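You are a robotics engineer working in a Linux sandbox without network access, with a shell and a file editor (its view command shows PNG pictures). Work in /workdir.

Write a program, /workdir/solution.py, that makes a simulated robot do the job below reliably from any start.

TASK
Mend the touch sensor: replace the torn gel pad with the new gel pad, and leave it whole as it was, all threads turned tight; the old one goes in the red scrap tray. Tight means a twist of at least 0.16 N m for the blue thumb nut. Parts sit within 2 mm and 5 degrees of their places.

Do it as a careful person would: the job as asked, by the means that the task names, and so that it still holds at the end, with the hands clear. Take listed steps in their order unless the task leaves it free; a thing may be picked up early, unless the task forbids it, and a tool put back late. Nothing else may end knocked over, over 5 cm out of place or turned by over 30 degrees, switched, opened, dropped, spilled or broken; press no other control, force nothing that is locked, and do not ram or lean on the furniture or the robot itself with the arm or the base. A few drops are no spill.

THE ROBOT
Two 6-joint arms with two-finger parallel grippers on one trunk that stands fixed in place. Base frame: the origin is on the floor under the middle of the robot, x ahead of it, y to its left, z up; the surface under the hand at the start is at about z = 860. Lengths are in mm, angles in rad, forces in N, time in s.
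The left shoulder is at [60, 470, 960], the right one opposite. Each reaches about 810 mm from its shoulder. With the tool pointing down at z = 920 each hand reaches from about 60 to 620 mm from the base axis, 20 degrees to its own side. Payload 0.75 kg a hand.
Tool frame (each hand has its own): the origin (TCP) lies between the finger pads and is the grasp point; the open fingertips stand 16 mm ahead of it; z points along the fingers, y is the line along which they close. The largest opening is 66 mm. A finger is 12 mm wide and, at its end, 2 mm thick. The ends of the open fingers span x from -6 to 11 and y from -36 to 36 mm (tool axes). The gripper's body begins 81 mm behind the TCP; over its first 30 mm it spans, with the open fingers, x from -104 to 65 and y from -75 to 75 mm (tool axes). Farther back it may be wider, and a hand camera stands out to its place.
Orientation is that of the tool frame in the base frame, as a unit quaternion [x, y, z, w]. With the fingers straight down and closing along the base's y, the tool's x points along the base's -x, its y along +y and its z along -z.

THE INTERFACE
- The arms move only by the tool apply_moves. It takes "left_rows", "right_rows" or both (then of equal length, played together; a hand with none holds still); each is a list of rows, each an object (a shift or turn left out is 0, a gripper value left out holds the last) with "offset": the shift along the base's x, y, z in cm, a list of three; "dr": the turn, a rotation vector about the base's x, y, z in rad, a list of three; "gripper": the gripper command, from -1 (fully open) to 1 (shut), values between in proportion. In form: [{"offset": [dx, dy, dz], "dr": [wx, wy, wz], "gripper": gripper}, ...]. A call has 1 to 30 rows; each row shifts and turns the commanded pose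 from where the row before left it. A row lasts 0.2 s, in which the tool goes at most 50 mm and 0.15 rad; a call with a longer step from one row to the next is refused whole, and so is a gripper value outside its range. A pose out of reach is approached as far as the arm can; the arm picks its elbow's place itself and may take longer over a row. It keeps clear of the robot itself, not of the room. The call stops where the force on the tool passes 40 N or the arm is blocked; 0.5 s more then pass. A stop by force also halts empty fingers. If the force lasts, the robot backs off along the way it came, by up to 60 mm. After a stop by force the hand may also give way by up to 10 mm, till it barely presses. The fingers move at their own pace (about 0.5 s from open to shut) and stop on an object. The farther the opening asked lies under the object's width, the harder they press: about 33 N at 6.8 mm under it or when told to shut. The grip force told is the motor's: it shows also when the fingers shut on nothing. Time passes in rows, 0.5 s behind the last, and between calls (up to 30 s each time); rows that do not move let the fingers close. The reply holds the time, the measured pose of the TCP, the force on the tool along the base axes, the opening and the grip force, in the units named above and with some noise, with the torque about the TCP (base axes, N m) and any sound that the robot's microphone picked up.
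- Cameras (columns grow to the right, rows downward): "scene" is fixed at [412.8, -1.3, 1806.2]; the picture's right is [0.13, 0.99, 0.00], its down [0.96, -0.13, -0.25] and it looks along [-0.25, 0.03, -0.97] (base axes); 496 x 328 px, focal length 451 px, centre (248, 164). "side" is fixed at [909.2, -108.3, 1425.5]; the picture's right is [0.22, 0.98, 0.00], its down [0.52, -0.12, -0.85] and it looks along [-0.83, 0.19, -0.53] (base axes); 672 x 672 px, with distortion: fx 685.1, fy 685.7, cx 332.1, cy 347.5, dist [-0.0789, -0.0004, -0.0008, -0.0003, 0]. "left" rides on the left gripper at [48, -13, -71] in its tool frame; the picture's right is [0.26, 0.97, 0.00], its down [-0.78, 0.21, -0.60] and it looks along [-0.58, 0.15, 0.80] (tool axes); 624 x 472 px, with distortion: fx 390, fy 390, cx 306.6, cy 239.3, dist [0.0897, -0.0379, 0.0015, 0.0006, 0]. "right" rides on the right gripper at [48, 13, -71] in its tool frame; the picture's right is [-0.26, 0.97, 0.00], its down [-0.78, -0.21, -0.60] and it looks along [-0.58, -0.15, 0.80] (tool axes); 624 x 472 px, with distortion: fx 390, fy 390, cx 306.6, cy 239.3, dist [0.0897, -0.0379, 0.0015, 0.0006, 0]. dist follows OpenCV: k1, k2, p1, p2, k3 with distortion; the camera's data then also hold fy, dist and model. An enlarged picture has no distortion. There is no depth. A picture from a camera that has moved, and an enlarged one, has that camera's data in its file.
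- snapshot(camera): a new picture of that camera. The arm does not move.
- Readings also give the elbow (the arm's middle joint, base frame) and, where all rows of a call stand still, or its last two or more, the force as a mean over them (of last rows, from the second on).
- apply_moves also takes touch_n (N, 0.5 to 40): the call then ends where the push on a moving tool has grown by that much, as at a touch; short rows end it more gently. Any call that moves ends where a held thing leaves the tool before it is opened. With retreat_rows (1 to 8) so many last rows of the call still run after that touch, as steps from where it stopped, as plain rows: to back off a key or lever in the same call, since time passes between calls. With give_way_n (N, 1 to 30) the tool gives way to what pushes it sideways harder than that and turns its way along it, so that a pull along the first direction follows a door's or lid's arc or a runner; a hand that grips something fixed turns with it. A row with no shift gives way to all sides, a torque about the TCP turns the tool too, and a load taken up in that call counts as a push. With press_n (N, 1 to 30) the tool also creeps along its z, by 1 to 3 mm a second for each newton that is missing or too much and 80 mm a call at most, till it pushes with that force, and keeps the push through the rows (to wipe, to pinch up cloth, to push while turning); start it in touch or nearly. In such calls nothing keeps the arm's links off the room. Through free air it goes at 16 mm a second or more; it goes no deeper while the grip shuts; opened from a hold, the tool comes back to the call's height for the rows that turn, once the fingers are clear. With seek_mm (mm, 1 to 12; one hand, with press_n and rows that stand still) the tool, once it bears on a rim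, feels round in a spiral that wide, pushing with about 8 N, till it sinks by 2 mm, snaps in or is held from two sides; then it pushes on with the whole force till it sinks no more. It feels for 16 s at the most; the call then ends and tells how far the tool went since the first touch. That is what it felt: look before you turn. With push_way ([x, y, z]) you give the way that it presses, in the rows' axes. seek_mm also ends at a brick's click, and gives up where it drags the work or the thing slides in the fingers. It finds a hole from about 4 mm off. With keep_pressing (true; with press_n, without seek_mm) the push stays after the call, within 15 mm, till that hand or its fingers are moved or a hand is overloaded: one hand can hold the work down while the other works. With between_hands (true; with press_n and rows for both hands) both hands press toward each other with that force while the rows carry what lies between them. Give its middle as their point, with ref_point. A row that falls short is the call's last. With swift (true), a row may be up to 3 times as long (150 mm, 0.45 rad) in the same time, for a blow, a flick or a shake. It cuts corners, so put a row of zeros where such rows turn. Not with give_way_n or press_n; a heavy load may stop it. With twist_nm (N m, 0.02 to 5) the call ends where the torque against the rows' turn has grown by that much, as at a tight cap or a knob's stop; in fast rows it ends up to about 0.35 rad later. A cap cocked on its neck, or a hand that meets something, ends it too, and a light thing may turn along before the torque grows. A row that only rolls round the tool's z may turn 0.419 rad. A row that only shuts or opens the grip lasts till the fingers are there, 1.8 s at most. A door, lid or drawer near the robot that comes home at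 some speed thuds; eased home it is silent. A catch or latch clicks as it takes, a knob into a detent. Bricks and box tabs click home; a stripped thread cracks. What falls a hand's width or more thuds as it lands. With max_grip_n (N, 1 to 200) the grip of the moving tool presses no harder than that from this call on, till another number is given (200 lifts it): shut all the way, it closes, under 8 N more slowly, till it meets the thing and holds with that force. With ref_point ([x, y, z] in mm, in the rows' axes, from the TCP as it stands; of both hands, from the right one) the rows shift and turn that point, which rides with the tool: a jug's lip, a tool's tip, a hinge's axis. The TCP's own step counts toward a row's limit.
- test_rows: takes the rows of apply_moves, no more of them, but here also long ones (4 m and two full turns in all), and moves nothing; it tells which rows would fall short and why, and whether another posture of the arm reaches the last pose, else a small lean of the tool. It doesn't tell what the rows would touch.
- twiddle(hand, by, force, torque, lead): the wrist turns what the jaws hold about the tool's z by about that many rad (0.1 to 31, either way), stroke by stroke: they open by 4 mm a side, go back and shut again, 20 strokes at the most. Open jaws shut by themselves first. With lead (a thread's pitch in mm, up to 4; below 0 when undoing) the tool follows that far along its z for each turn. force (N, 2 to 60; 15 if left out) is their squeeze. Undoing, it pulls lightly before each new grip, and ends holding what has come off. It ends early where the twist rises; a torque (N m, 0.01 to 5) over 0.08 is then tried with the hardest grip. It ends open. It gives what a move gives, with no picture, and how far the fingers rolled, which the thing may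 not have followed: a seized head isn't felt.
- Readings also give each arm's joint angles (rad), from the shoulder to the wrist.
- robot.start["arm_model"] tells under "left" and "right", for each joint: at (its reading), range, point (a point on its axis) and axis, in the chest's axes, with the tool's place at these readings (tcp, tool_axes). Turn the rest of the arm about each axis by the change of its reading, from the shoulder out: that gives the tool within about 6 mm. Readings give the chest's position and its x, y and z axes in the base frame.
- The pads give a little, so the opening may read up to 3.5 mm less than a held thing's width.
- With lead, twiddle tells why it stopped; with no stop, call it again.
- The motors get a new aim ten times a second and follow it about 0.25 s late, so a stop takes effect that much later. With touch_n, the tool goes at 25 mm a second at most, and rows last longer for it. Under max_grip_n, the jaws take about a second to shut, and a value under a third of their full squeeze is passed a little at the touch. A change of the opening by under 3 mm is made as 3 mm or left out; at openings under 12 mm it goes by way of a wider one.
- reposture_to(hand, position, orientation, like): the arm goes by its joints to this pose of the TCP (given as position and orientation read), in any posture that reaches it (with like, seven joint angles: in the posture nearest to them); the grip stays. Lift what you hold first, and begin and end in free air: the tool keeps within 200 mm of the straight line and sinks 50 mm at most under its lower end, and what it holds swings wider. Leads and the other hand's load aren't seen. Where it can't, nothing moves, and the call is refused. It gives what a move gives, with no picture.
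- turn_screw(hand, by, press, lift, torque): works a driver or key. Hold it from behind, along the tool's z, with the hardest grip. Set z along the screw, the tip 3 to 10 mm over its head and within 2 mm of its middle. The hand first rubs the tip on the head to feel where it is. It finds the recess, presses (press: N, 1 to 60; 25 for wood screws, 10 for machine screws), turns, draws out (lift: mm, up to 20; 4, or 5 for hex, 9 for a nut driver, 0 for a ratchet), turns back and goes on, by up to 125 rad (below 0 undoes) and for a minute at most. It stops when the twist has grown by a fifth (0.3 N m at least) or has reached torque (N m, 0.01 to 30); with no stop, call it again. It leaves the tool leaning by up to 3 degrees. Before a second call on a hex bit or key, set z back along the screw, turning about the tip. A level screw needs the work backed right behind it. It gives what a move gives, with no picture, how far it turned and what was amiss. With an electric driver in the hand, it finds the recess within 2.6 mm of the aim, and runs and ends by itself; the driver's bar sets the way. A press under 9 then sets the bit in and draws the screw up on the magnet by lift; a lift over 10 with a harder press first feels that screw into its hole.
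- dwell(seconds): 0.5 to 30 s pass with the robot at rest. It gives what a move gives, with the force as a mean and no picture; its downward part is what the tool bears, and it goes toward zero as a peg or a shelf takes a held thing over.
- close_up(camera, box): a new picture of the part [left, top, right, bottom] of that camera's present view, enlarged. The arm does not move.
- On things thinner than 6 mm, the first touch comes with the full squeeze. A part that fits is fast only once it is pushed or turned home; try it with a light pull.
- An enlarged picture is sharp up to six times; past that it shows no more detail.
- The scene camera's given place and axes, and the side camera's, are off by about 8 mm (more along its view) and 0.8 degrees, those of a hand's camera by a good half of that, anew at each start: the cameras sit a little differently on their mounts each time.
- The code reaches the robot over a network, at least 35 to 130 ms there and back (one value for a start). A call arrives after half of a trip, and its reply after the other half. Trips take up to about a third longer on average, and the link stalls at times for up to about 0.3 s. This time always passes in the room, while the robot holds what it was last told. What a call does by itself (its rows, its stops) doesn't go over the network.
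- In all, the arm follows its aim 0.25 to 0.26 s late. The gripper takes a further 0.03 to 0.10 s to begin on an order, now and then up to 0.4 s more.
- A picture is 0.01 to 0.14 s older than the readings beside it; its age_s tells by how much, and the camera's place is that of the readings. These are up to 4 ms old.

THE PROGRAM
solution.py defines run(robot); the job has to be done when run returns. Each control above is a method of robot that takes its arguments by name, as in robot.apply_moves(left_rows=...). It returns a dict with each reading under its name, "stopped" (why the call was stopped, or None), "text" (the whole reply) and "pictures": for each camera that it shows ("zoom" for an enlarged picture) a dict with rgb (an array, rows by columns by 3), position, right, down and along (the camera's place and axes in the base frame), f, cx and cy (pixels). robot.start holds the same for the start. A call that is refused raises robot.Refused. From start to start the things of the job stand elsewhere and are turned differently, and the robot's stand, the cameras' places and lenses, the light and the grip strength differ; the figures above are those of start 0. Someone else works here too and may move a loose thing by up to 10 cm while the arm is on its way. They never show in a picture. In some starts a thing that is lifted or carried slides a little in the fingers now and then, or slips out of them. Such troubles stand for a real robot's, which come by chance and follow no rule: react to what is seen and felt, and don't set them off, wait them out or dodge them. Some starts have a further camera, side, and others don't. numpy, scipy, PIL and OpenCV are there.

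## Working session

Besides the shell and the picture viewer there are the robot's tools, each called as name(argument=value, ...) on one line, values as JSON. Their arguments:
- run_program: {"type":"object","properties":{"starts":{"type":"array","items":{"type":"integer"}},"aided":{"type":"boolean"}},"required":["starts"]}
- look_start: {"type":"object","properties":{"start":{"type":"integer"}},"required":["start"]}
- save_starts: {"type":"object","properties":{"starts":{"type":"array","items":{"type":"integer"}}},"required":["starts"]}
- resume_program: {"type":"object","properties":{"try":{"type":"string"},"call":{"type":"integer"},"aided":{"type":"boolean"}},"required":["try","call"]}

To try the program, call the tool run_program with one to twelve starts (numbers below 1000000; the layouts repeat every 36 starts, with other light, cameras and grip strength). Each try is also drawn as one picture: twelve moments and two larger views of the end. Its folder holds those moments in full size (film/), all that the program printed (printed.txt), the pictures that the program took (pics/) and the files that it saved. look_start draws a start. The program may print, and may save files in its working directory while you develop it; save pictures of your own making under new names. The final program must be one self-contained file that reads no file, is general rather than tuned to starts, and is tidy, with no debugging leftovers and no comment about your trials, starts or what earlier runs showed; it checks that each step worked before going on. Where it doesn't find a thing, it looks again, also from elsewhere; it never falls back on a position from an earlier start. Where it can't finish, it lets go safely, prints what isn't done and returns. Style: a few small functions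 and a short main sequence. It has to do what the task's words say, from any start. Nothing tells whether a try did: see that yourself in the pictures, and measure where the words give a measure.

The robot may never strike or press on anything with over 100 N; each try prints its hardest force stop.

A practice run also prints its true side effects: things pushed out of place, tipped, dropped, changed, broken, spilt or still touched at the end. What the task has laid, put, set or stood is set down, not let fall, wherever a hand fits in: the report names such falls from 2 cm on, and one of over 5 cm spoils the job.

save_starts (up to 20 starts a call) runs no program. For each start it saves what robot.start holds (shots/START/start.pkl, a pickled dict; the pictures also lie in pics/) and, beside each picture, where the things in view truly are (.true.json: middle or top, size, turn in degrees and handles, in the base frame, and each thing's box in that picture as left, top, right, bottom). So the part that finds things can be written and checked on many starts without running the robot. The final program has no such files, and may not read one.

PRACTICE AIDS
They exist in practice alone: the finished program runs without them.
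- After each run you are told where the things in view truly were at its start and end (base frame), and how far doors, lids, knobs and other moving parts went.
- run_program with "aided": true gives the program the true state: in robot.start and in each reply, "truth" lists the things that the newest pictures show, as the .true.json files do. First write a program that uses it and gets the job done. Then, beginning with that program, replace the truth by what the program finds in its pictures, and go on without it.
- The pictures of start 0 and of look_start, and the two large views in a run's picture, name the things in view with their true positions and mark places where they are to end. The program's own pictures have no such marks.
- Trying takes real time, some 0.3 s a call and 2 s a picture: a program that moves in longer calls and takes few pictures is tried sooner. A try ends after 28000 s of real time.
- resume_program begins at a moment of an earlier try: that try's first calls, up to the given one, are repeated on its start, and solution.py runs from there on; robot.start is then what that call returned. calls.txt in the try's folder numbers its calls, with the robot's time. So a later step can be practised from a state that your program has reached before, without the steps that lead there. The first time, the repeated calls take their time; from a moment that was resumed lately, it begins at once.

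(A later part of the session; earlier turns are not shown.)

```bash
cd /workdir; cat src/c_hand.py src/d_bench.py
```

```text
# ---------------------------------------------------------------- the hands

class Hand:
    """One arm. Its poses are the readings, with the skew that its camera finds taken out of the orientation."""
    SPAN, WRIST, CLEAR = 578.0, 200.0, TABLE + TIP + 125

    def __init__(self, robot, side):
        self.robot, self.side, self.reply = robot, side, robot.start
        model = robot.start["arm_model"][side]
        self.shoulder = np.add(model["point"][1], robot.start["chest position"])
        self.roll_sense = -np.sign(np.dot(model["axis"][6], model["tool_axes"][2]))
        self.skew, self.aim = np.eye(3), DOWN
        self.told_mount, self.mount = inv(self.pose) @ camera_place(robot.start["pictures"][side]), None
        self.held, self.grip = None, None

    def reading(self, name):
        return np.array(self.reply[f"{self.side}_{name}"], float)

    def outward(self, position):
        """The turn about the upright that points the base's x from the shoulder to a position."""
        return turn([0, 0, np.arctan2(position[1] - self.shoulder[1], position[0] - self.shoulder[0])])

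    def skew_at(self, position):
        return self.outward(position) @ self.skew @ self.outward(position).T

    @property
    def read_pose(self):
        return pose(self.reading("position"), Rotation.from_quat(self.reading("orientation")).as_matrix())

    @property
    def pose(self):
        T = self.read_pose
        return pose(T[:3, 3], self.skew_at(T[:3, 3]) @ T[:3, :3])

    @property
    def opening(self):
        return float(self.reading("gripper_width"))

    @property
    def wound(self):
        return self.roll_sense * self.reading("joint angles")[6]

    def wind(self, T):
        """The wrist's roll at a tool pose."""
        return yaw_of(pose(rotation=self.outward(T[:3, 3]).T @ T[:3, :3] @ DOWN))

    def distance(self, T):
        return norm(T[:2, 3] - self.shoulder[:2])

    def leaning(self, T, pivot=None):
        """T, leant outward about a pivot as far as it takes to reach it with ease."""
        pivot = (T if pivot is None else pivot)[:3, 3]
        leans = Rotation.from_rotvec(np.outer(np.arange(0, -0.8, -0.02), self.outward(pivot)[:, 1]))
        wrists = pivot + leans.apply(apply(T, [0, 0, -self.WRIST]) - pivot)
        lean = leans[np.argmin(norm(wrists - self.shoulder, axis=1).clip(min=self.SPAN))].as_matrix()
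        return pose(pivot + lean @ (T[:3, 3] - pivot), lean @ T[:3, :3])

    def play(self, rows, **options):
        for i in range(0, len(rows), 30):
            self.reply = self.robot.apply_moves(**{self.side + "_rows": rows[i:i + 30]}, **options)
            for row in rows[i:i + 30]:
                self.aim = turn(row.get("dr", [0, 0, 0])) @ self.aim
            why = self.reply["stopped"]
            if why and "as was asked" in why:
                return True
            if why:
                self.aim = self.read_pose[:3, :3]
                raise Mishap(f"the {self.side} hand {why}")
        return False

    def shift(self, step, pace=35.0, rest=0, **options):
        step = np.r_[step, 0, 0, 0][:6]
        count = int(max(norm(step[:3]) / pace, norm(step[3:]) / 0.13)) + 1
        unit = np.repeat([0.1, 0.001], 3)
        parts = np.diff(np.round(np.linspace(0, step, count + 1) / unit) * unit, axis=0)
        rows = [{"offset": list(part[:3] / 10), "dr": list(part[3:])} for part in parts]
        return self.play(rows + [{"offset": [0, 0, 0]}] * rest, **options)

    def move(self, goal, pace=35.0):
        goal = pose(goal[:3, 3], self.skew_at(goal[:3, 3]).T @ goal[:3, :3])
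        self.shift(step_to(goal, self.read_pose), pace, rest=1)

    def roll(self, goal, pace=0.41, rise=0.0, **options):
        """Turn the wrist alone to this roll, which grows anticlockwise as seen from above."""
        count = int(abs(goal - self.wound) / pace) + 1
        row = {"dr": list((self.wound - goal) / count * self.aim[:, 2]), "offset": [0, 0, rise / count / 10]}
        return self.play([row] * count, **options)

    def rise(self):
        if self.pose[2, 3] < self.CLEAR - 12:
            self.move(self.leaning(raised(self.pose, self.CLEAR + 6 - self.pose[2, 3])), 20)

    def travel(self, goal):
        """Go to a pose, above everything on the table unless it is close by."""
        if apart(goal, self.pose) > 25 or abs(self.wind(goal) - self.wound) > 0.4:
            self.rise()
            if abs(self.wind(goal) - self.wound) > 0.6:
                self.roll(self.wind(goal))
            if goal[2, 3] < self.CLEAR - 12:
                self.move(self.leaning(raised(goal, self.CLEAR - goal[2, 3])))
        self.move(self.leaning(goal), 25)

    def aside(self):
        goal = pose(self.shoulder + [200, 0, 170], DOWN)
        if apart(goal, self.pose) > 25:
            self.travel(goal)

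    def glide(self, goal, within=1.0):
        """Come down on a position, mending on the way the sideways miss that the joints' friction leaves."""
        for _ in range(12):
            miss = goal[:3, 3] - self.pose[:3, 3]
            if miss[2] > -1.5 and (norm(miss[:2]) < within or miss[2] > 2):
                break
            self.shift(np.r_[0.7 * miss[:2], np.clip(miss[2], min(-4, 0.5 * miss[2]), 0)], 8)

    def touch_down(self, goal):
        """Lower the tool till it touches, and tell how far above the goal it stays."""
        gap = self.pose[2, 3] - goal[2, 3]
        for _ in range(4):
            self.shift([0, 0, -gap - 18], 3, touch_n=5)
            before, gap = gap, self.pose[2, 3] - goal[2, 3]
            if gap < 2 or gap > before - 0.5:
                break
        return gap

    def jaws(self, opening, **options):
        self.play([{"gripper": 1 - min(opening, 66) / 33}], **options)

    def shut_on(self, thing, force=200):
        self.jaws(0, max_grip_n=force)
        if not self.feels(thing):
            raise Mishap(f"the fingers missed the {thing.name}")

    def feels(self, thing):
        return any(-4.5 < self.opening - width < 2.5 for _, width in thing.grips)

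    def view(self):
        """A picture from the hand's camera, whose place on the hand is found once from the fingers' outline."""
        picture = self.robot.snapshot(camera=self.side)["pictures"][self.side]
        if self.mount is None:
            shifts = grid(*[np.arange(-9, 9.1, 1.2)] * 2, np.arange(-18, 18.1, 2)) @ self.told_mount[:3, :3].T
            view = View(picture, self.told_mount)
            T, _ = view.locate(fingers(self.opening), [pose()], shifts, np.repeat([8, 0.006], 3), (8, 5, 3, 2))
            self.mount = inv(T) @ self.told_mount
        tool = camera_place(picture) @ inv(self.told_mount)
        view = View(picture, pose(tool[:3, 3], self.skew_at(tool[:3, 3]) @ tool[:3, :3]) @ self.mount)
        view.tool = view.place @ inv(self.mount)
        view.cover(fingers(self.opening), view.tool)
        return view

    def straighten(self, view, T, trust):
        """A thing that stands level was seen at T: learn the skew from its tilt, and give its level pose."""
        here, fix = view.tool[:3, 3], turn(trust * np.cross(T[:3, 2], [0, 0, 1]))
        self.skew = self.outward(here).T @ fix @ self.outward(here) @ self.skew
        swing = pose(here - fix @ here, fix)
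        view.place = swing @ view.place
        return level((swing @ T)[:3, 3], yaw_of(T))


# ---------------------------------------------------------------- the things on the table

class Thing:
    """`face` is the colour, size and height of the face that it is known by; the fingertips go `hold` above its foot."""

    def __init__(self, name, shape, face, hold=0.0, widths=(), seat=None, fitted=False):
        self.name, self.shape, self.face, self.hold, self.seat, self.fitted = name, shape, face, hold, seat, fitted
        self.grips = [(np.pi * (k / len(widths) + half), width) for k, width in enumerate(widths) for half in (0, 1)]
        self.place, self.lost, self.turns = None, False, 0.0

    @property
    def rest(self):
        """Where it lies on the sensor; a nut stands higher by the turns that it is undone."""
        return np.add(self.seat, [0, 0, PITCH * np.clip(self.turns, 0, THREAD)])


class Bench:
    """What is known of the things and of the free room between them."""
    CORNER, CELL, CELLS = np.array([100.0, -700.0]), 4.0, (160, 350)

    def __init__(self, robot):
        self.robot, self.hands = robot, [Hand(robot, "left"), Hand(robot, "right")]
        self.sensor = Thing("sensor", BODY, (GREY, (123, 83), 18), 28, [44])
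        self.tray = Thing("tray", TRAY, (RED, (110, 85), 20))
        self.bezel = Thing("bezel", BEZEL, (GREEN, (110, 44), 7), 2.5, [44], (0, 0, 66), True)
        self.nuts = [Thing("nut", NUT, (BLUE, (23, 23), 11), 5, [22, 22], (x, 0, 74), True) for x in STUDS]
        self.old = Thing("torn pad", PAD, (GREY, (38, 32), 16), 10.5, [30, 36], (0, 0, 50), True)
        self.new = Thing("new pad", PAD, (PALE_BLUE, (38, 32), 13), 10.5, [30, 36], (0, 0, 50))
        self.things = [self.sensor, self.tray, self.bezel, *self.nuts, self.old, self.new]
        self.hand, self.room, self.pulled = None, None, np.zeros(3)

    def standing(self):
        return [thing for thing in self.things if not thing.fitted and all(hand.held is not thing for hand in self.hands)]

    def shape(self, thing):
        fitted = [part for part in self.things if part.fitted and thing is self.sensor]
        return thing.shape + [prism.moved(*part.rest) for part in fitted for prism in part.shape]

    def put(self, thing, T):
        """Note a thing's place; of its two like ends, each keeps its name."""
        if thing.place is not None and T[:3, 0] @ thing.place[:3, 0] < 0:
            T = T @ level(yaw=np.pi)
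        thing.place, thing.lost = T, False
        for part in self.things:
            if part.fitted and self.sensor.place is not None:
                part.place = self.sensor.place @ level(part.rest)

    def spot(self, view, thing):
        """Places where the thing's colour shows and no other thing is known to be."""
        colour, size, z = thing.face
        if thing is self.sensor and self.bezel.fitted:
            colour, size, z = GREEN, self.bezel.face[1], 73
        others = [other.place for other in self.standing() if other not in (thing, self.tray) and other.shape is thing.shape
                  and other.place is not None and not other.lost]
        places = [raised(T, -z) for T in view.patches(colour, size, TABLE + z)]
        return [T for T in places if all(apart(T, other) > 25 for other in others)
                and (thing.place is None or apart(T, thing.place) < 350)][:3]

    def outlooks(self):
        """Views of the whole table: from above with the arms out of the way, and then from the hands."""
        for hand in self.hands:
            hand.aside()
        picture = self.robot.snapshot(camera="scene")["pictures"]["scene"]
        yield View(picture, camera_place(picture))
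        for hand in self.hands:
            for angle in np.sign(hand.shoulder[1]) * np.array([-1.1, -0.6, 0]):
                hand.travel(level(hand.shoulder, angle) @ pose((260, 0, 150), DOWN))
                yield hand.view()

    def survey(self):
        """Find the things whose place is not known, and map the clear wood round them."""
        for count, view in enumerate(self.outlooks()):
            for thing in self.standing():
                places = self.spot(view, thing) if thing.place is None or thing.lost else []
                if places:
                    self.put(thing, places[0])
            if count == 0:
                self.map_room(view)
            missing = [thing.name for thing in self.standing() if thing.place is None or thing.lost]
            if not missing:
                return
        raise Mishap(f"the {missing[0]} is not to be seen")

    def map_room(self, view):
        for thing in self.standing():
            for T in self.spot(view, thing)[:1]:
                view.cover([prism for prism in self.shape(thing) if prism.solid], T, 6)
        x, y = (self.CORNER[k] + self.CELL * np.arange(self.CELLS[k]) for k in (0, 1))
        pixels = view.project(grid(x, y, [TABLE])).reshape(len(y), len(x), 2)
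        top = view.read(cv2.medianBlur(view.rgb, 5), pixels, cv2.BORDER_CONSTANT)
        rough = cv2.morphologyEx(np.log(top[..., 1] + np.float32(15)), cv2.MORPH_GRADIENT, np.ones((2, 2))) > 0.12
        taken = (rough | (coloured(top, WOOD) == 0)) * view.read(view.free, pixels)
        clear = cv2.blur(taken.astype(np.float32), (7, 7)) < 0.3
        self.room = cv2.distanceTransform(clear.astype(np.uint8), cv2.DIST_L2, 5).T * self.CELL

    def crowding(self, points, spared=(), margin=14.0):
        """How far these points reach into the space round other things."""
        cells = ((points[:, :2] - self.CORNER) / self.CELL).astype(int).clip(0, np.subtract(self.CELLS, 1))
        clutter = ((margin - self.room[tuple(cells.T)]).clip(min=0) * (points[:, 2] < TABLE + 60)).sum()
        return clutter + sum(prism.depth(apply(inv(thing.place), points), margin) for thing in self.standing()
                             if thing not in spared for prism in self.shape(thing) if prism.solid)

    def least_crowded(self, options, points_of, spared=()):
        """The first option that is clear, or else the clearest."""
        costs = []
        for option in options:
            costs.append(self.crowding(points_of(option), spared))
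            if costs[-1] == 0:
                break
        return options[int(np.argmin(costs))]

    def sight(self, hand, thing, wide=False):
        """Measure a thing's place, and that of what the hand holds, in a new picture from the hand."""
        view = hand.view()
        if hand.held:
            slides = grid(np.arange(-6, 6.1, 1.5), [-1.5, 0, 1.5], np.arange(-6, 6.1, 3)) @ view.tool[:3, :3].T
            T, match = view.locate(hand.held.shape, [view.tool @ hand.grip], slides, np.repeat([5, 0.03], 3))
            if match < MATCH:
                raise Mishap(f"the {hand.held.name} is not seen in the fingers")
            hand.grip = inv(view.tool) @ T
            view.cover(hand.held.shape, T)
        shape, loosely = self.shape(thing), (np.repeat([15, 0.08], 3), (12, 8, 5, 3, 2))
        if wide:
            T, match = view.locate(shape, [thing.place @ level(yaw=yaw) for yaw in (0, -0.1, 0.1)], spread(27, 3), *loosely)
            starts = [T @ level(yaw=np.pi * k / 20) for T in self.spot(view, thing) for k in range(20)] if match < 0.7 else []
            if starts:
                T, match = max((T, match), view.locate(shape, starts, spread(12, 3), *loosely), key=lambda fit: fit[1])
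        else:
            T, match = view.locate(shape, [thing.place], spread(7.5, 1.5), [4, 4, 4, 0.012, 0.012, 0.06])
        if match < MATCH:
            thing.lost = wide
            raise Mishap(f"the {thing.name} is not where it was")
        self.put(thing, hand.straighten(view, T, min(1.0, thing.face[1][0] / 110)))
        return view

    def check_seat(self, view, part):
        T, match = view.locate(part.shape, [part.place], grid([-1, 1], [-1, 1], np.arange(0, 16, 1.5)), np.repeat([3, 0.05], 3))
        if match < MATCH or norm(step_to(T, part.place)[:3]) > 2.5:
            part.fitted, part.place = part in self.nuts, level(T[:3, 3], yaw_of(T))
            raise Mishap(f"the {part.name} does not sit in its place")

    def look_over(self, hand, thing):
        """Look down on a thing from above everything, and follow it if it has been moved."""
        for other in self.hands:
            if other is not hand:
                other.aside()
        stand_off = pose((25, -35 * np.sign(hand.told_mount[1, 3]) if hand.held else 0, 0))
        for _ in range(3):
            before = thing.place
            looks = [tool_at(before, 135, yaw) @ stand_off for yaw in (np.pi / 2, -np.pi / 2)]
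            hand.travel(hand.leaning(min(looks, key=lambda T: abs(hand.wind(T))), before))
            self.sight(hand, thing, wide=True)
            if apart(before, thing.place) < 35:
                return
```

```bash
cd /workdir; cat src/e_job.py; cat build.sh dev/harness.py lg.sh dev/x_loosen.py
```

```text
# ---------------------------------------------------------------- picking and placing

def corners(thing, T):
    return apply(T, np.vstack([prism.corners for prism in thing.shape] + [np.zeros((1, 3))]))


def reach_round(bench, hand, thing):
    """Bring the open fingers down on both sides of a thing."""
    whole = bench.sensor if thing.fitted else thing
    hand.rise()
    hand.jaws(66)
    bench.look_over(hand, whole)

    def tool(height, grip):
        return hand.leaning(tool_at(thing.place, height, grip[0]), raised(thing.place, thing.hold))

    grips = sorted(thing.grips, key=lambda grip: abs(hand.wind(tool(0, grip))) + (grip[1] - thing.grips[0][1]) / 3)
    grip = bench.least_crowded(grips, lambda grip: apply(tool(thing.hold, grip), hand_hull(grip[1] + 14)), [whole])
    for _ in range(2):
        hover = tool(max(prism.top for prism in bench.shape(thing)) + 14, grip)
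        hand.travel(hover)
        bench.sight(hand, whole)
        if apart(hand.pose, tool(hover[2, 3] - thing.place[2, 3] - TIP, grip)) < 6:
            break
    hand.jaws(grip[1] + (22 if thing is bench.sensor else 13))
    hand.glide(tool(thing.hold, grip))
    hand.shift([0, 0, 2])


def lift(hand, thing):
    hand.shut_on(thing)
    hand.held, hand.grip, thing.fitted = thing, inv(hand.pose) @ thing.place, False
    hand.shift([0, 0, 35], 5)
    if not hand.feels(thing):
        raise Mishap(f"the {thing.name} slipped")


def take(bench, hand, thing):
    if hand.held is not thing:
        reach_round(bench, hand, thing)
        lift(hand, thing)


def let_go(hand):
    thing, hand.held = hand.held, None
    thing.place = level((hand.pose @ hand.grip)[:3, 3], yaw_of(hand.pose @ hand.grip))
    hand.jaws(hand.opening + 13)
    hand.shift(-35 * hand.pose[:3, 2], 8)
    hand.jaws(66)


def carrying(hand, position, wind):
    """The tool's pose that sets the held thing down at a position."""
    T = pose(position, hand.outward(position) @ turn([0, 0, wind]) @ DOWN)
    T = shifted(T, position - (T @ hand.grip)[:3, 3])
    T = hand.leaning(T, pose(position))
    return raised(T, position[2] - corners(hand.held, T @ hand.grip)[:, 2].min())


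def load(hand, T):
    """Points on the hand and on what it holds, with the tool at T."""
    return np.vstack([apply(T, hand_hull(hand.opening + 13)), corners(hand.held, T @ hand.grip)])


def set_down(bench, hand, T):
    thing = hand.held
    hand.travel(raised(T, 14))
    hand.glide(raised(T, 10), 3)
    if hand.touch_down(T) > 12:
        raise Mishap(f"something is in the way of the {thing.name}")
    let_go(hand)
    bench.sight(hand, thing, wide=True)


def park(bench, hand, taker):
    """Set the held thing down on clear table, where the taker reaches it."""
    def cost(spot):
        T = pose(spot)
        return 3 * max(taker.distance(T), 500) + max(hand.distance(T), 500) + 0.1 * apart(T, bench.sensor.place)

    def points_of(option):
        pick = taker.leaning(pose(option[0] + [0, 0, hand.held.hold + TIP], taker.outward(option[0]) @ DOWN))
        return np.vstack([load(hand, carrying(hand, *option)), apply(pick, hand_hull(50))])

    spots = sorted(grid(np.arange(200, 560, 12), np.arange(-480, 481, 12), [TABLE - 2]), key=cost)
    spots = [spot for spot in spots if bench.crowding(spot[None] + [0, 0, 5], margin=35) == 0][:300]
    option = bench.least_crowded([(spot, wind) for spot in spots for wind in (0, -0.8, 0.8)], points_of)
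    set_down(bench, hand, carrying(hand, *option))


def fetch(bench, hand, thing, reach):
    """Take a thing; one that lies farther off than reach is first set down nearer, by the hand that gets at it."""
    if hand.held is not thing and hand.distance(thing.place) > reach:
        giver = min(bench.hands, key=lambda other: (other.held is not thing, other.distance(thing.place)))
        take(bench, giver, thing)
        park(bench, giver, hand)
    take(bench, hand, thing)


def offer(bench, part, entry):
    """Bring a held part over the rim that it has to pass, `entry` above its rest; gives the tool's pose at that rest."""
    hand = bench.hand
    bench.look_over(hand, bench.sensor)

    def seated(yaw):
        return bench.sensor.place @ level(part.rest, yaw) @ inv(hand.grip)

    if part in bench.nuts:
        yaws = yaw_of(pose(rotation=DOWN) @ hand.grip) + np.array([-np.pi / 2, np.pi / 2])
        yaw = max(yaws, key=lambda yaw: (hand.wind(seated(yaw)) + 3.6) % (2 * np.pi))
    else:
        yaw = min((0, np.pi), key=lambda yaw: abs(hand.wind(seated(yaw))) + yaw / 2)
    hand.travel(raised(seated(yaw), entry + 28))
    for gap in (15, 2.5):
        bench.sight(hand, bench.sensor)
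        hand.shift(step_to(seated(yaw), hand.pose) * [0, 0, 0, 1, 1, 1])
        hand.glide(raised(seated(yaw), entry + gap), 0.6)
    return seated(yaw)


def fit(bench, part, entry):
    """Put a pad or the bezel in its place on the sensor."""
    hand = bench.hand
    if not part.fitted:
        fetch(bench, hand, part, 550)
        goal = offer(bench, part, entry)
        if hand.touch_down(goal) > 3:
            hand.shift([0, 0, 0], press_n=8, seek_mm=4)
            if hand.touch_down(goal) > 3:
                raise Mishap(f"the {part.name} does not go in")
        let_go(hand)
        part.fitted = True
    else:
        bench.look_over(hand, bench.sensor)
    bench.check_seat(bench.sight(hand, bench.sensor), part)


# ---------------------------------------------------------------- the nuts

def regrip(bench, nut, roll):
    hand = bench.hand
    hand.jaws(33)
    hand.roll(roll, rise=0.7 * (bench.sensor.place[2, 3] + nut.rest[2] + nut.hold + TIP - hand.pose[2, 3]))
    hand.shut_on(nut)


def stroke(hand, nut, roll, pace=0.41, rise=0.0, **options):
    """Turn the gripped nut with the wrist, and tell whether its twist ended that."""
    before = hand.wound
    stopped = hand.roll(roll, pace, rise, **options)
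    nut.turns += (hand.wound - before) / (2 * np.pi)
    return stopped


def comes_off(hand, nut):
    """Lift with the weakest grip: a free nut comes along, a threaded one lets the fingers slide off."""
    hand.shut_on(nut, 2)
    with suppress(Mishap):
        hand.shift([0, 0, 25], 3)
    nut.fitted = not hand.feels(nut)
    hand.held = None if nut.fitted else nut
    hand.jaws(35 if nut.fitted else 0, max_grip_n=200)
    return not nut.fitted


def undo(bench, nut):
    hand = bench.hand
    if nut.fitted:
        reach_round(bench, hand, nut)
        nut.turns = min(nut.turns, THREAD)
        while nut.turns < THREAD + 0.3:
            regrip(bench, nut, -ROLL)
            stroke(hand, nut, ROLL)
        hand.grip = inv(tool_at(pose(), nut.hold))
        if not comes_off(hand, nut):
            raise Mishap("the nut is still on its thread")
    if hand.held:
        park(bench, hand, hand)


def start_nut(bench, nut):
    """Set a nut on its stud and catch the thread."""
    hand = bench.hand
    fetch(bench, hand, nut, 550)
    nut.turns = THREAD
    hand.touch_down(offer(bench, nut, 1))
    stroke(hand, nut, -ROLL, 0.2, -5)
    if comes_off(hand, nut):
        raise Mishap("the nut has not caught the thread")


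def run_down(bench, nut, short):
    """Screw a nut down till it bears, or till it is so many turns short of that."""
    reach_round(bench, bench.hand, nut)
    while nut.turns > short:
        regrip(bench, nut, ROLL)
        if stroke(bench.hand, nut, -ROLL, twist_nm=0.08):
            break
    bench.hand.jaws(35)


def tighten(bench, nut):
    hand = bench.hand
    nut.turns = max(nut.turns, 0)
    run_down(bench, nut, -2)
    regrip(bench, nut, 0.6)
    tight = stroke(hand, nut, -1.0, 0.04, twist_nm=TIGHT)
    hand.jaws(35)
    if not tight:
        raise Mishap("the nut does not tighten")


# ---------------------------------------------------------------- the job

def slide_sensor(bench, step):
    """Slide the sensor over the table by its housing."""
    hand = bench.hand
    reach_round(bench, hand, bench.sensor)
    hand.shut_on(bench.sensor)
    start, told, gone = hand.pose, np.zeros(3), np.zeros(3)
    for _ in range(4):
        if norm(step - gone) > 8:
            hand.shift(step - gone, 8)
            told, gone = told + step - gone, (hand.pose - start)[:3, 3] * [1, 1, 0]
    hand.shift(gone - told, 8)
    hand.jaws(66)
    bench.pulled = bench.pulled + gone
    bench.put(bench.sensor, shifted(bench.sensor.place, gone))
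    hand.rise()


def sweep(bench, step):
    foot = np.vstack([np.c_[box(125, 85) * k, np.full(4, 10)] for k in grid([0, 0.5, 1], [0, 0.5, 1])])
    return np.vstack([apply(shifted(bench.sensor.place, part * step), foot) for part in (0.5, 0.75, 1)])


def far_stud(hand, T):
    return max(hand.distance(T @ level((x, 0, 0))) for x in STUDS)


def pull_near(bench):
    """Choose the hand for the work, and pull the sensor toward it if it can't stand upright over both nuts."""
    sensor = bench.sensor
    hand = bench.hand = bench.hand or min(bench.hands, key=lambda hand: far_stud(hand, sensor.place))
    bench.look_over(hand, sensor)
    if far_stud(hand, sensor.place) > 538:
        steps = [step for step in sorted(spread(180, 6), key=norm) if far_stud(hand, shifted(sensor.place, step)) < 515]
        slide_sensor(bench, bench.least_crowded(steps, lambda step: sweep(bench, step), [sensor]))


def push_back(bench):
    if norm(bench.pulled) > 25:
        slide_sensor(bench, bench.pulled * (12 / norm(bench.pulled) - 1))


def open_bezel(bench):
    if bench.bezel.fitted:
        take(bench, bench.hand, bench.bezel)
    if bench.hand.held:
        park(bench, bench.hand, bench.hand)


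def scrap(bench):
    tray, pad = bench.tray, bench.old
    hand = min(bench.hands, key=lambda hand: hand.distance(tray.place) - 1000 * (hand is bench.hand and hand.distance(tray.place) < 650))
    fetch(bench, hand, pad, 550 if pad.fitted else 620)
    bench.look_over(hand, tray)
    options = [carrying(hand, tray.place[:3, 3] + [0, 0, 4], wind) for wind in (0, -0.8, 0.8, -1.6, 1.6)]
    set_down(bench, hand, bench.least_crowded(options, lambda T: load(hand, T), [tray]))
    if np.any(abs(inv(tray.place) @ pad.place)[:3, 3] > [45, 35, 12]):
        raise Mishap("the torn pad is not in the tray")


def recover(bench):
    """After a mishap: note what has left the fingers, get clear, and find what is lost."""
    for hand in bench.hands:
        hand.reply = bench.robot.dwell(seconds=0.5)
        if hand.held and not hand.feels(hand.held):
            hand.held.place, hand.held.lost, hand.held = level((*hand.pose[:2, 3], TABLE)), True, None
        if not hand.held:
            hand.jaws(hand.opening + 13, max_grip_n=200)
        hand.rise()
    if any(thing.lost for thing in bench.things):
        bench.survey()


def attempt(bench, step):
    for count in range(5):
        try:
            if count:
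                recover(bench)
            step()
            return True
        except (Mishap, bench.robot.Refused) as trouble:
            print("Trouble:", trouble)
    return False


def plan(bench):
    first, second = bench.nuts
    return [("find the things", bench.survey),
            ("bring the sensor within reach", lambda: pull_near(bench)),
            ("undo the first nut", lambda: undo(bench, first)),
            ("undo the second nut", lambda: undo(bench, second)),
            ("take the bezel off", lambda: open_bezel(bench)),
            ("put the torn pad in the tray", lambda: scrap(bench)),
            ("fit the new pad", lambda: fit(bench, bench.new, 5.6)),
            ("put the bezel on", lambda: fit(bench, bench.bezel, 15)),
            ("put the first nut on", lambda: start_nut(bench, first)),
            ("put the second nut on", lambda: start_nut(bench, second)),
            ("run the first nut down", lambda: run_down(bench, first, 1.5)),
            ("tighten the second nut", lambda: tighten(bench, second)),
            ("tighten the first nut", lambda: tighten(bench, first)),
            ("put the sensor back", lambda: push_back(bench))]


def run(robot):
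    bench = Bench(robot)
    steps = plan(bench)
    while steps and attempt(bench, steps[0][1]):
        steps.pop(0)
    print("Not done: " + "; ".join(name for name, _ in steps) if steps else "The sensor is mended.")
    for hand in bench.hands:
        hand.aside()
#!/bin/bash
# build.sh final | build.sh [RESUME] [STOP] [extra file]
cd /workdir
if [ "$1" = final ]; then cat src/*.py > solution.py; else
{ cat src/*.py; echo; echo "RESUME, STOP, EXTRA = ${1:-None}, ${2:-None}, lambda bench: None"; cat dev/harness.py; [ -n "$3" ] && cat $3; } > solution.py; fi
python3 -m py_compile solution.py && wc -l solution.py


# ================================================================ development harness
import pickle, sys, traceback, time
np.set_printoptions(precision=1, suppress=True, linewidth=250)
_log = open('log.txt', 'w'); _pic = [0]
def note(*a): print(*[round(float(x), 2) if isinstance(x, (float, np.floating)) else x for x in a], file=_log, flush=True)
def brief(T): return f"[{T[0,3]:.1f} {T[1,3]:.1f} {T[2,3]-860:.1f} yaw {np.degrees(yaw_of(T)):.1f} tilt {np.degrees(T[0,2]):.1f} {np.degrees(T[1,2]):.1f}]"
def callers():
    f, names = sys._getframe(2), []
    while f and len(names) < 3:
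        if f.f_code.co_name not in ('play', 'shift', '<lambda>', 'call', 'wrapped'): names.append(f.f_code.co_name)
        f = f.f_back
    return '<'.join(names)
class Proxy:
    def __init__(self, robot, start, count): self._r, self.start, self.Refused, self.count, self.truth = robot, start, robot.Refused, count, None
    def __getattr__(self, name):
        def call(**kw):
            r = getattr(self._r, name)(**kw); self.count += 1; self.truth = r.get('truth')
            if name == 'snapshot': return r
            for h in ('left', 'right'):
                if h + '_rows' in kw or kw.get('hand') == h:
                    rows = kw.get(h + '_rows', []); g = lambda k: np.array(r[f'{h}_{k}'])
                    off = 10 * np.sum([x.get('offset', [0, 0, 0]) for x in rows], 0); dr = np.sum([x.get('dr', [0, 0, 0]) for x in rows], 0)
                    R = Rotation.from_quat(g('orientation')).as_matrix(); opts = {k: v for k, v in kw.items() if not k.endswith('_rows')}
                    more = ' | '.join(l for l in r['text'].split('\n') if l and not l.startswith(('left', 'right', 'chest', 't:')))
                    note(f"  {self.count} t{r['t']:.0f} {h[0]} {callers()} d{off} r{np.degrees(dr)} {opts or ''} -> p{g('position') - [0,0,876]} z{np.degrees(R[:2,2])} q{g('joint angles')[6]:.2f} f{g('contact_force')} tz{g('wrist_torque')[2]:.2f} w{g('gripper_width')} g{g('finger_force')}", more[:230])
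            return r
        return call
_fits = []
_locate = View.locate
def locate(self, shape, starts, shifts, doubt, *a):
    T, m = _locate(self, shape, starts, shifts, doubt, *a)
    _fits.append(dict(view=self, shape=shape, starts=starts, shifts=shifts, doubt=doubt, T=T, match=m, free=self.free.copy())); return T, m
View.locate = locate
def overlay(fits, name):
    im = fits[-1]['view'].rgb[:, :, ::-1].copy()
    for k in fits:
        v = k['view']
        if isinstance(k['shape'][0], Finger): continue
        free, v.free = v.free, k['free']; _, pix, n, seen = v.outline(k['shape'], k['T'], 1.2); v.free = free
        if seen.any():
            off, st = v.edge_near(pix[seen], n[seen], 2)
            for (u, w), g in zip(pix[seen], (abs(off) < 1) & (st > .054)): cv2.circle(im, (int(u + .5), int(w + .5)), 0 if g else 1, (0, 255, 255) if g else (0, 0, 255), -1)
    cv2.imwrite(name + '.jpg', im, [1, 92])
_sight = Bench.sight
def sight(self, hand, thing, *a, **kw):
    del _fits[:]; before = thing.place
    try: return _sight(self, hand, thing, *a, **kw)
    finally:
        if _fits:
            name = f"{self.robot.count:03d}_{thing.name.replace(' ', '_')}"; overlay(_fits, name); v = _fits[-1]['view']
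            pickle.dump(dict(rgb=v.rgb, place=v.place, focal=v.focal, centre=v.centre, dist=v.distortion, tool=v.tool, w=hand.opening, thing=thing.name, held=hand.held and hand.held.name,
                fitted=[t.fitted for t in self.things], truth=self.robot.truth, fits=[{k: x for k, x in f.items() if k not in ('view', 'shape')} for f in _fits if not isinstance(f['shape'][0], Finger)]), open(name + '.pkl', 'wb'))
            note(f"SIGHT {name} {callers()} m", [round(float(f['match']), 2) for f in _fits], brief(thing.place), 'moved', (thing.place - before)[:3, 3], 'skew', np.degrees(Rotation.from_matrix(hand.skew).as_rotvec()),
                 *(('grip', hand.grip[:3, 3], 'tilt', np.degrees(hand.grip[:2, 2])) if hand.held else ()))
            if self.robot.truth: note('   truth', *[f"{t['name'][:9]} {t['centre']} {t['yaw']} {t['tilt']};" for t in self.robot.truth if t['name'] in ('sensor body', 'bezel', 'blue thumb nut', 'gel pad', 'torn gel pad')])
Bench.sight = sight
_check = Bench.check_seat
def check_seat(self, view, part):
    before = part.place; del _fits[:]
    try: return _check(self, view, part)
    finally:
        overlay(_fits, f"{self.robot.count:03d}_seat_{part.name.replace(' ', '_')}"); d = inv(before) @ _fits[-1]['T']
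        note(f"SIGHT {self.robot.count:03d}_seat {part.name} m", _fits[-1]['match'], 'off', d[:3, 3], 'tilt', np.degrees(d[:2, 2]))
Bench.check_seat = check_seat
def dump(bench):
    return dict(count=bench.robot.count, things=[{k: v for k, v in t.__dict__.items() if k in ('place', 'lost', 'turns', 'fitted')} for t in bench.things],
        hands=[dict({k: v for k, v in h.__dict__.items() if k in ('skew', 'aim', 'mount', 'grip')}, held=bench.things.index(h.held) if h.held else None) for h in bench.hands],
        bench={k: v for k, v in bench.__dict__.items() if isinstance(v, (np.ndarray, float, int))}, hand=bench.hands.index(bench.hand) if bench.hand else None, start=bench.robot.start)
def restore(robot, k):
    bench = Bench(Proxy(robot, k['start'], k['count'])); bench.__dict__.update(k['bench'])
    reply = robot.start if 'left_position' in robot.start else bench.robot.dwell(seconds=.5)
    for t, d in zip(bench.things, k['things']): t.__dict__.update(d)
    for h, d in zip(bench.hands, k['hands']): h.__dict__.update(d); h.held = None if d['held'] is None else bench.things[d['held']]; h.reply = reply
    bench.hand = None if k['hand'] is None else bench.hands[k['hand']]
    return bench
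def zoom(bench, p, tag, half=55):
    pic = bench.robot.start['pictures'].get('side')
    if pic:
        u, v = np.clip(View(pic, camera_place(pic)).project(np.array([p], float))[0], half, 672 - half)
        r = bench.robot.close_up(camera='side', box=[int(u - half), int(v - half), int(u + half), int(v + half)])
        cv2.imwrite(f'{bench.robot.count:03d}_side_{tag}.jpg', r['pictures']['zoom']['rgb'][:, :, ::-1], [1, 92])
_print = print
def print(*a, **kw):
    if 'file' not in kw: note('!!', *a)
    _print(*a, **kw)
def run(robot):
    first = 0
    if RESUME: first = RESUME[1]; bench = restore(robot, pickle.load(open(f'/workdir/runs/{RESUME[0]}/ck{first}.pkl', 'rb')))
    else: bench = Bench(Proxy(robot, {k: v for k, v in robot.start.items() if k != 'truth'}, 0))
    try:
        for i, (name, step) in enumerate(plan(bench)):
            if i < first: continue
            pickle.dump(dump(bench), open(f'ck{i}.pkl', 'wb')); note(f'=== STEP {i} {name} (call {bench.robot.count})')
            if i == STOP: return
            if not attempt(bench, step): print('Not done:', name); break
        else: print('The sensor is mended.')
        pickle.dump(dump(bench), open('ck99.pkl', 'wb')); note(f'=== END (call {bench.robot.count})')
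        EXTRA(bench)
        for hand in bench.hands: hand.aside()
    except Exception: print(traceback.format_exc()[-900:])
#!/bin/bash
# lg.sh RUN  -> sights and steps ; lg.sh RUN A B -> all lines of calls A..B
f=$(ls -d /workdir/runs/$1*/ | head -1)log.txt
if [ -z "$2" ]; then grep -E "^(SIGHT|===|!!)" $f | sed -E 's/ tilt -?0.0 -?0.0\]/]/; s/<[a-z_]+ m/ m/' | cut -c1-200
else awk -v a=$2 -v b=$3 '/^  [0-9]/{n=$1} /^SIGHT/{n=substr($2,1,3)+0} n>=a&&n<=b' $f | sed -E 's/ r\[0. 0. 0.\] //; s/ tilt -?0.0 -?0.0\]/]/; s/ d\[0 0 0\]//; s/<[a-z_]+ (d\[|\{|->)/ \1/; s/  +/ /g; s/stopped in row/row/; s/\((left|right) hand\): //' | cut -c1-${4:-190}; fi
def EXTRA(bench):
    hand = bench.hand
    for nut in bench.nuts:
        reach_round(bench, hand, nut); regrip(bench, nut, 0.0)
        for k in range(14): hand.roll(hand.wound + 0.06, 0.07)
        hand.jaws(35)
```

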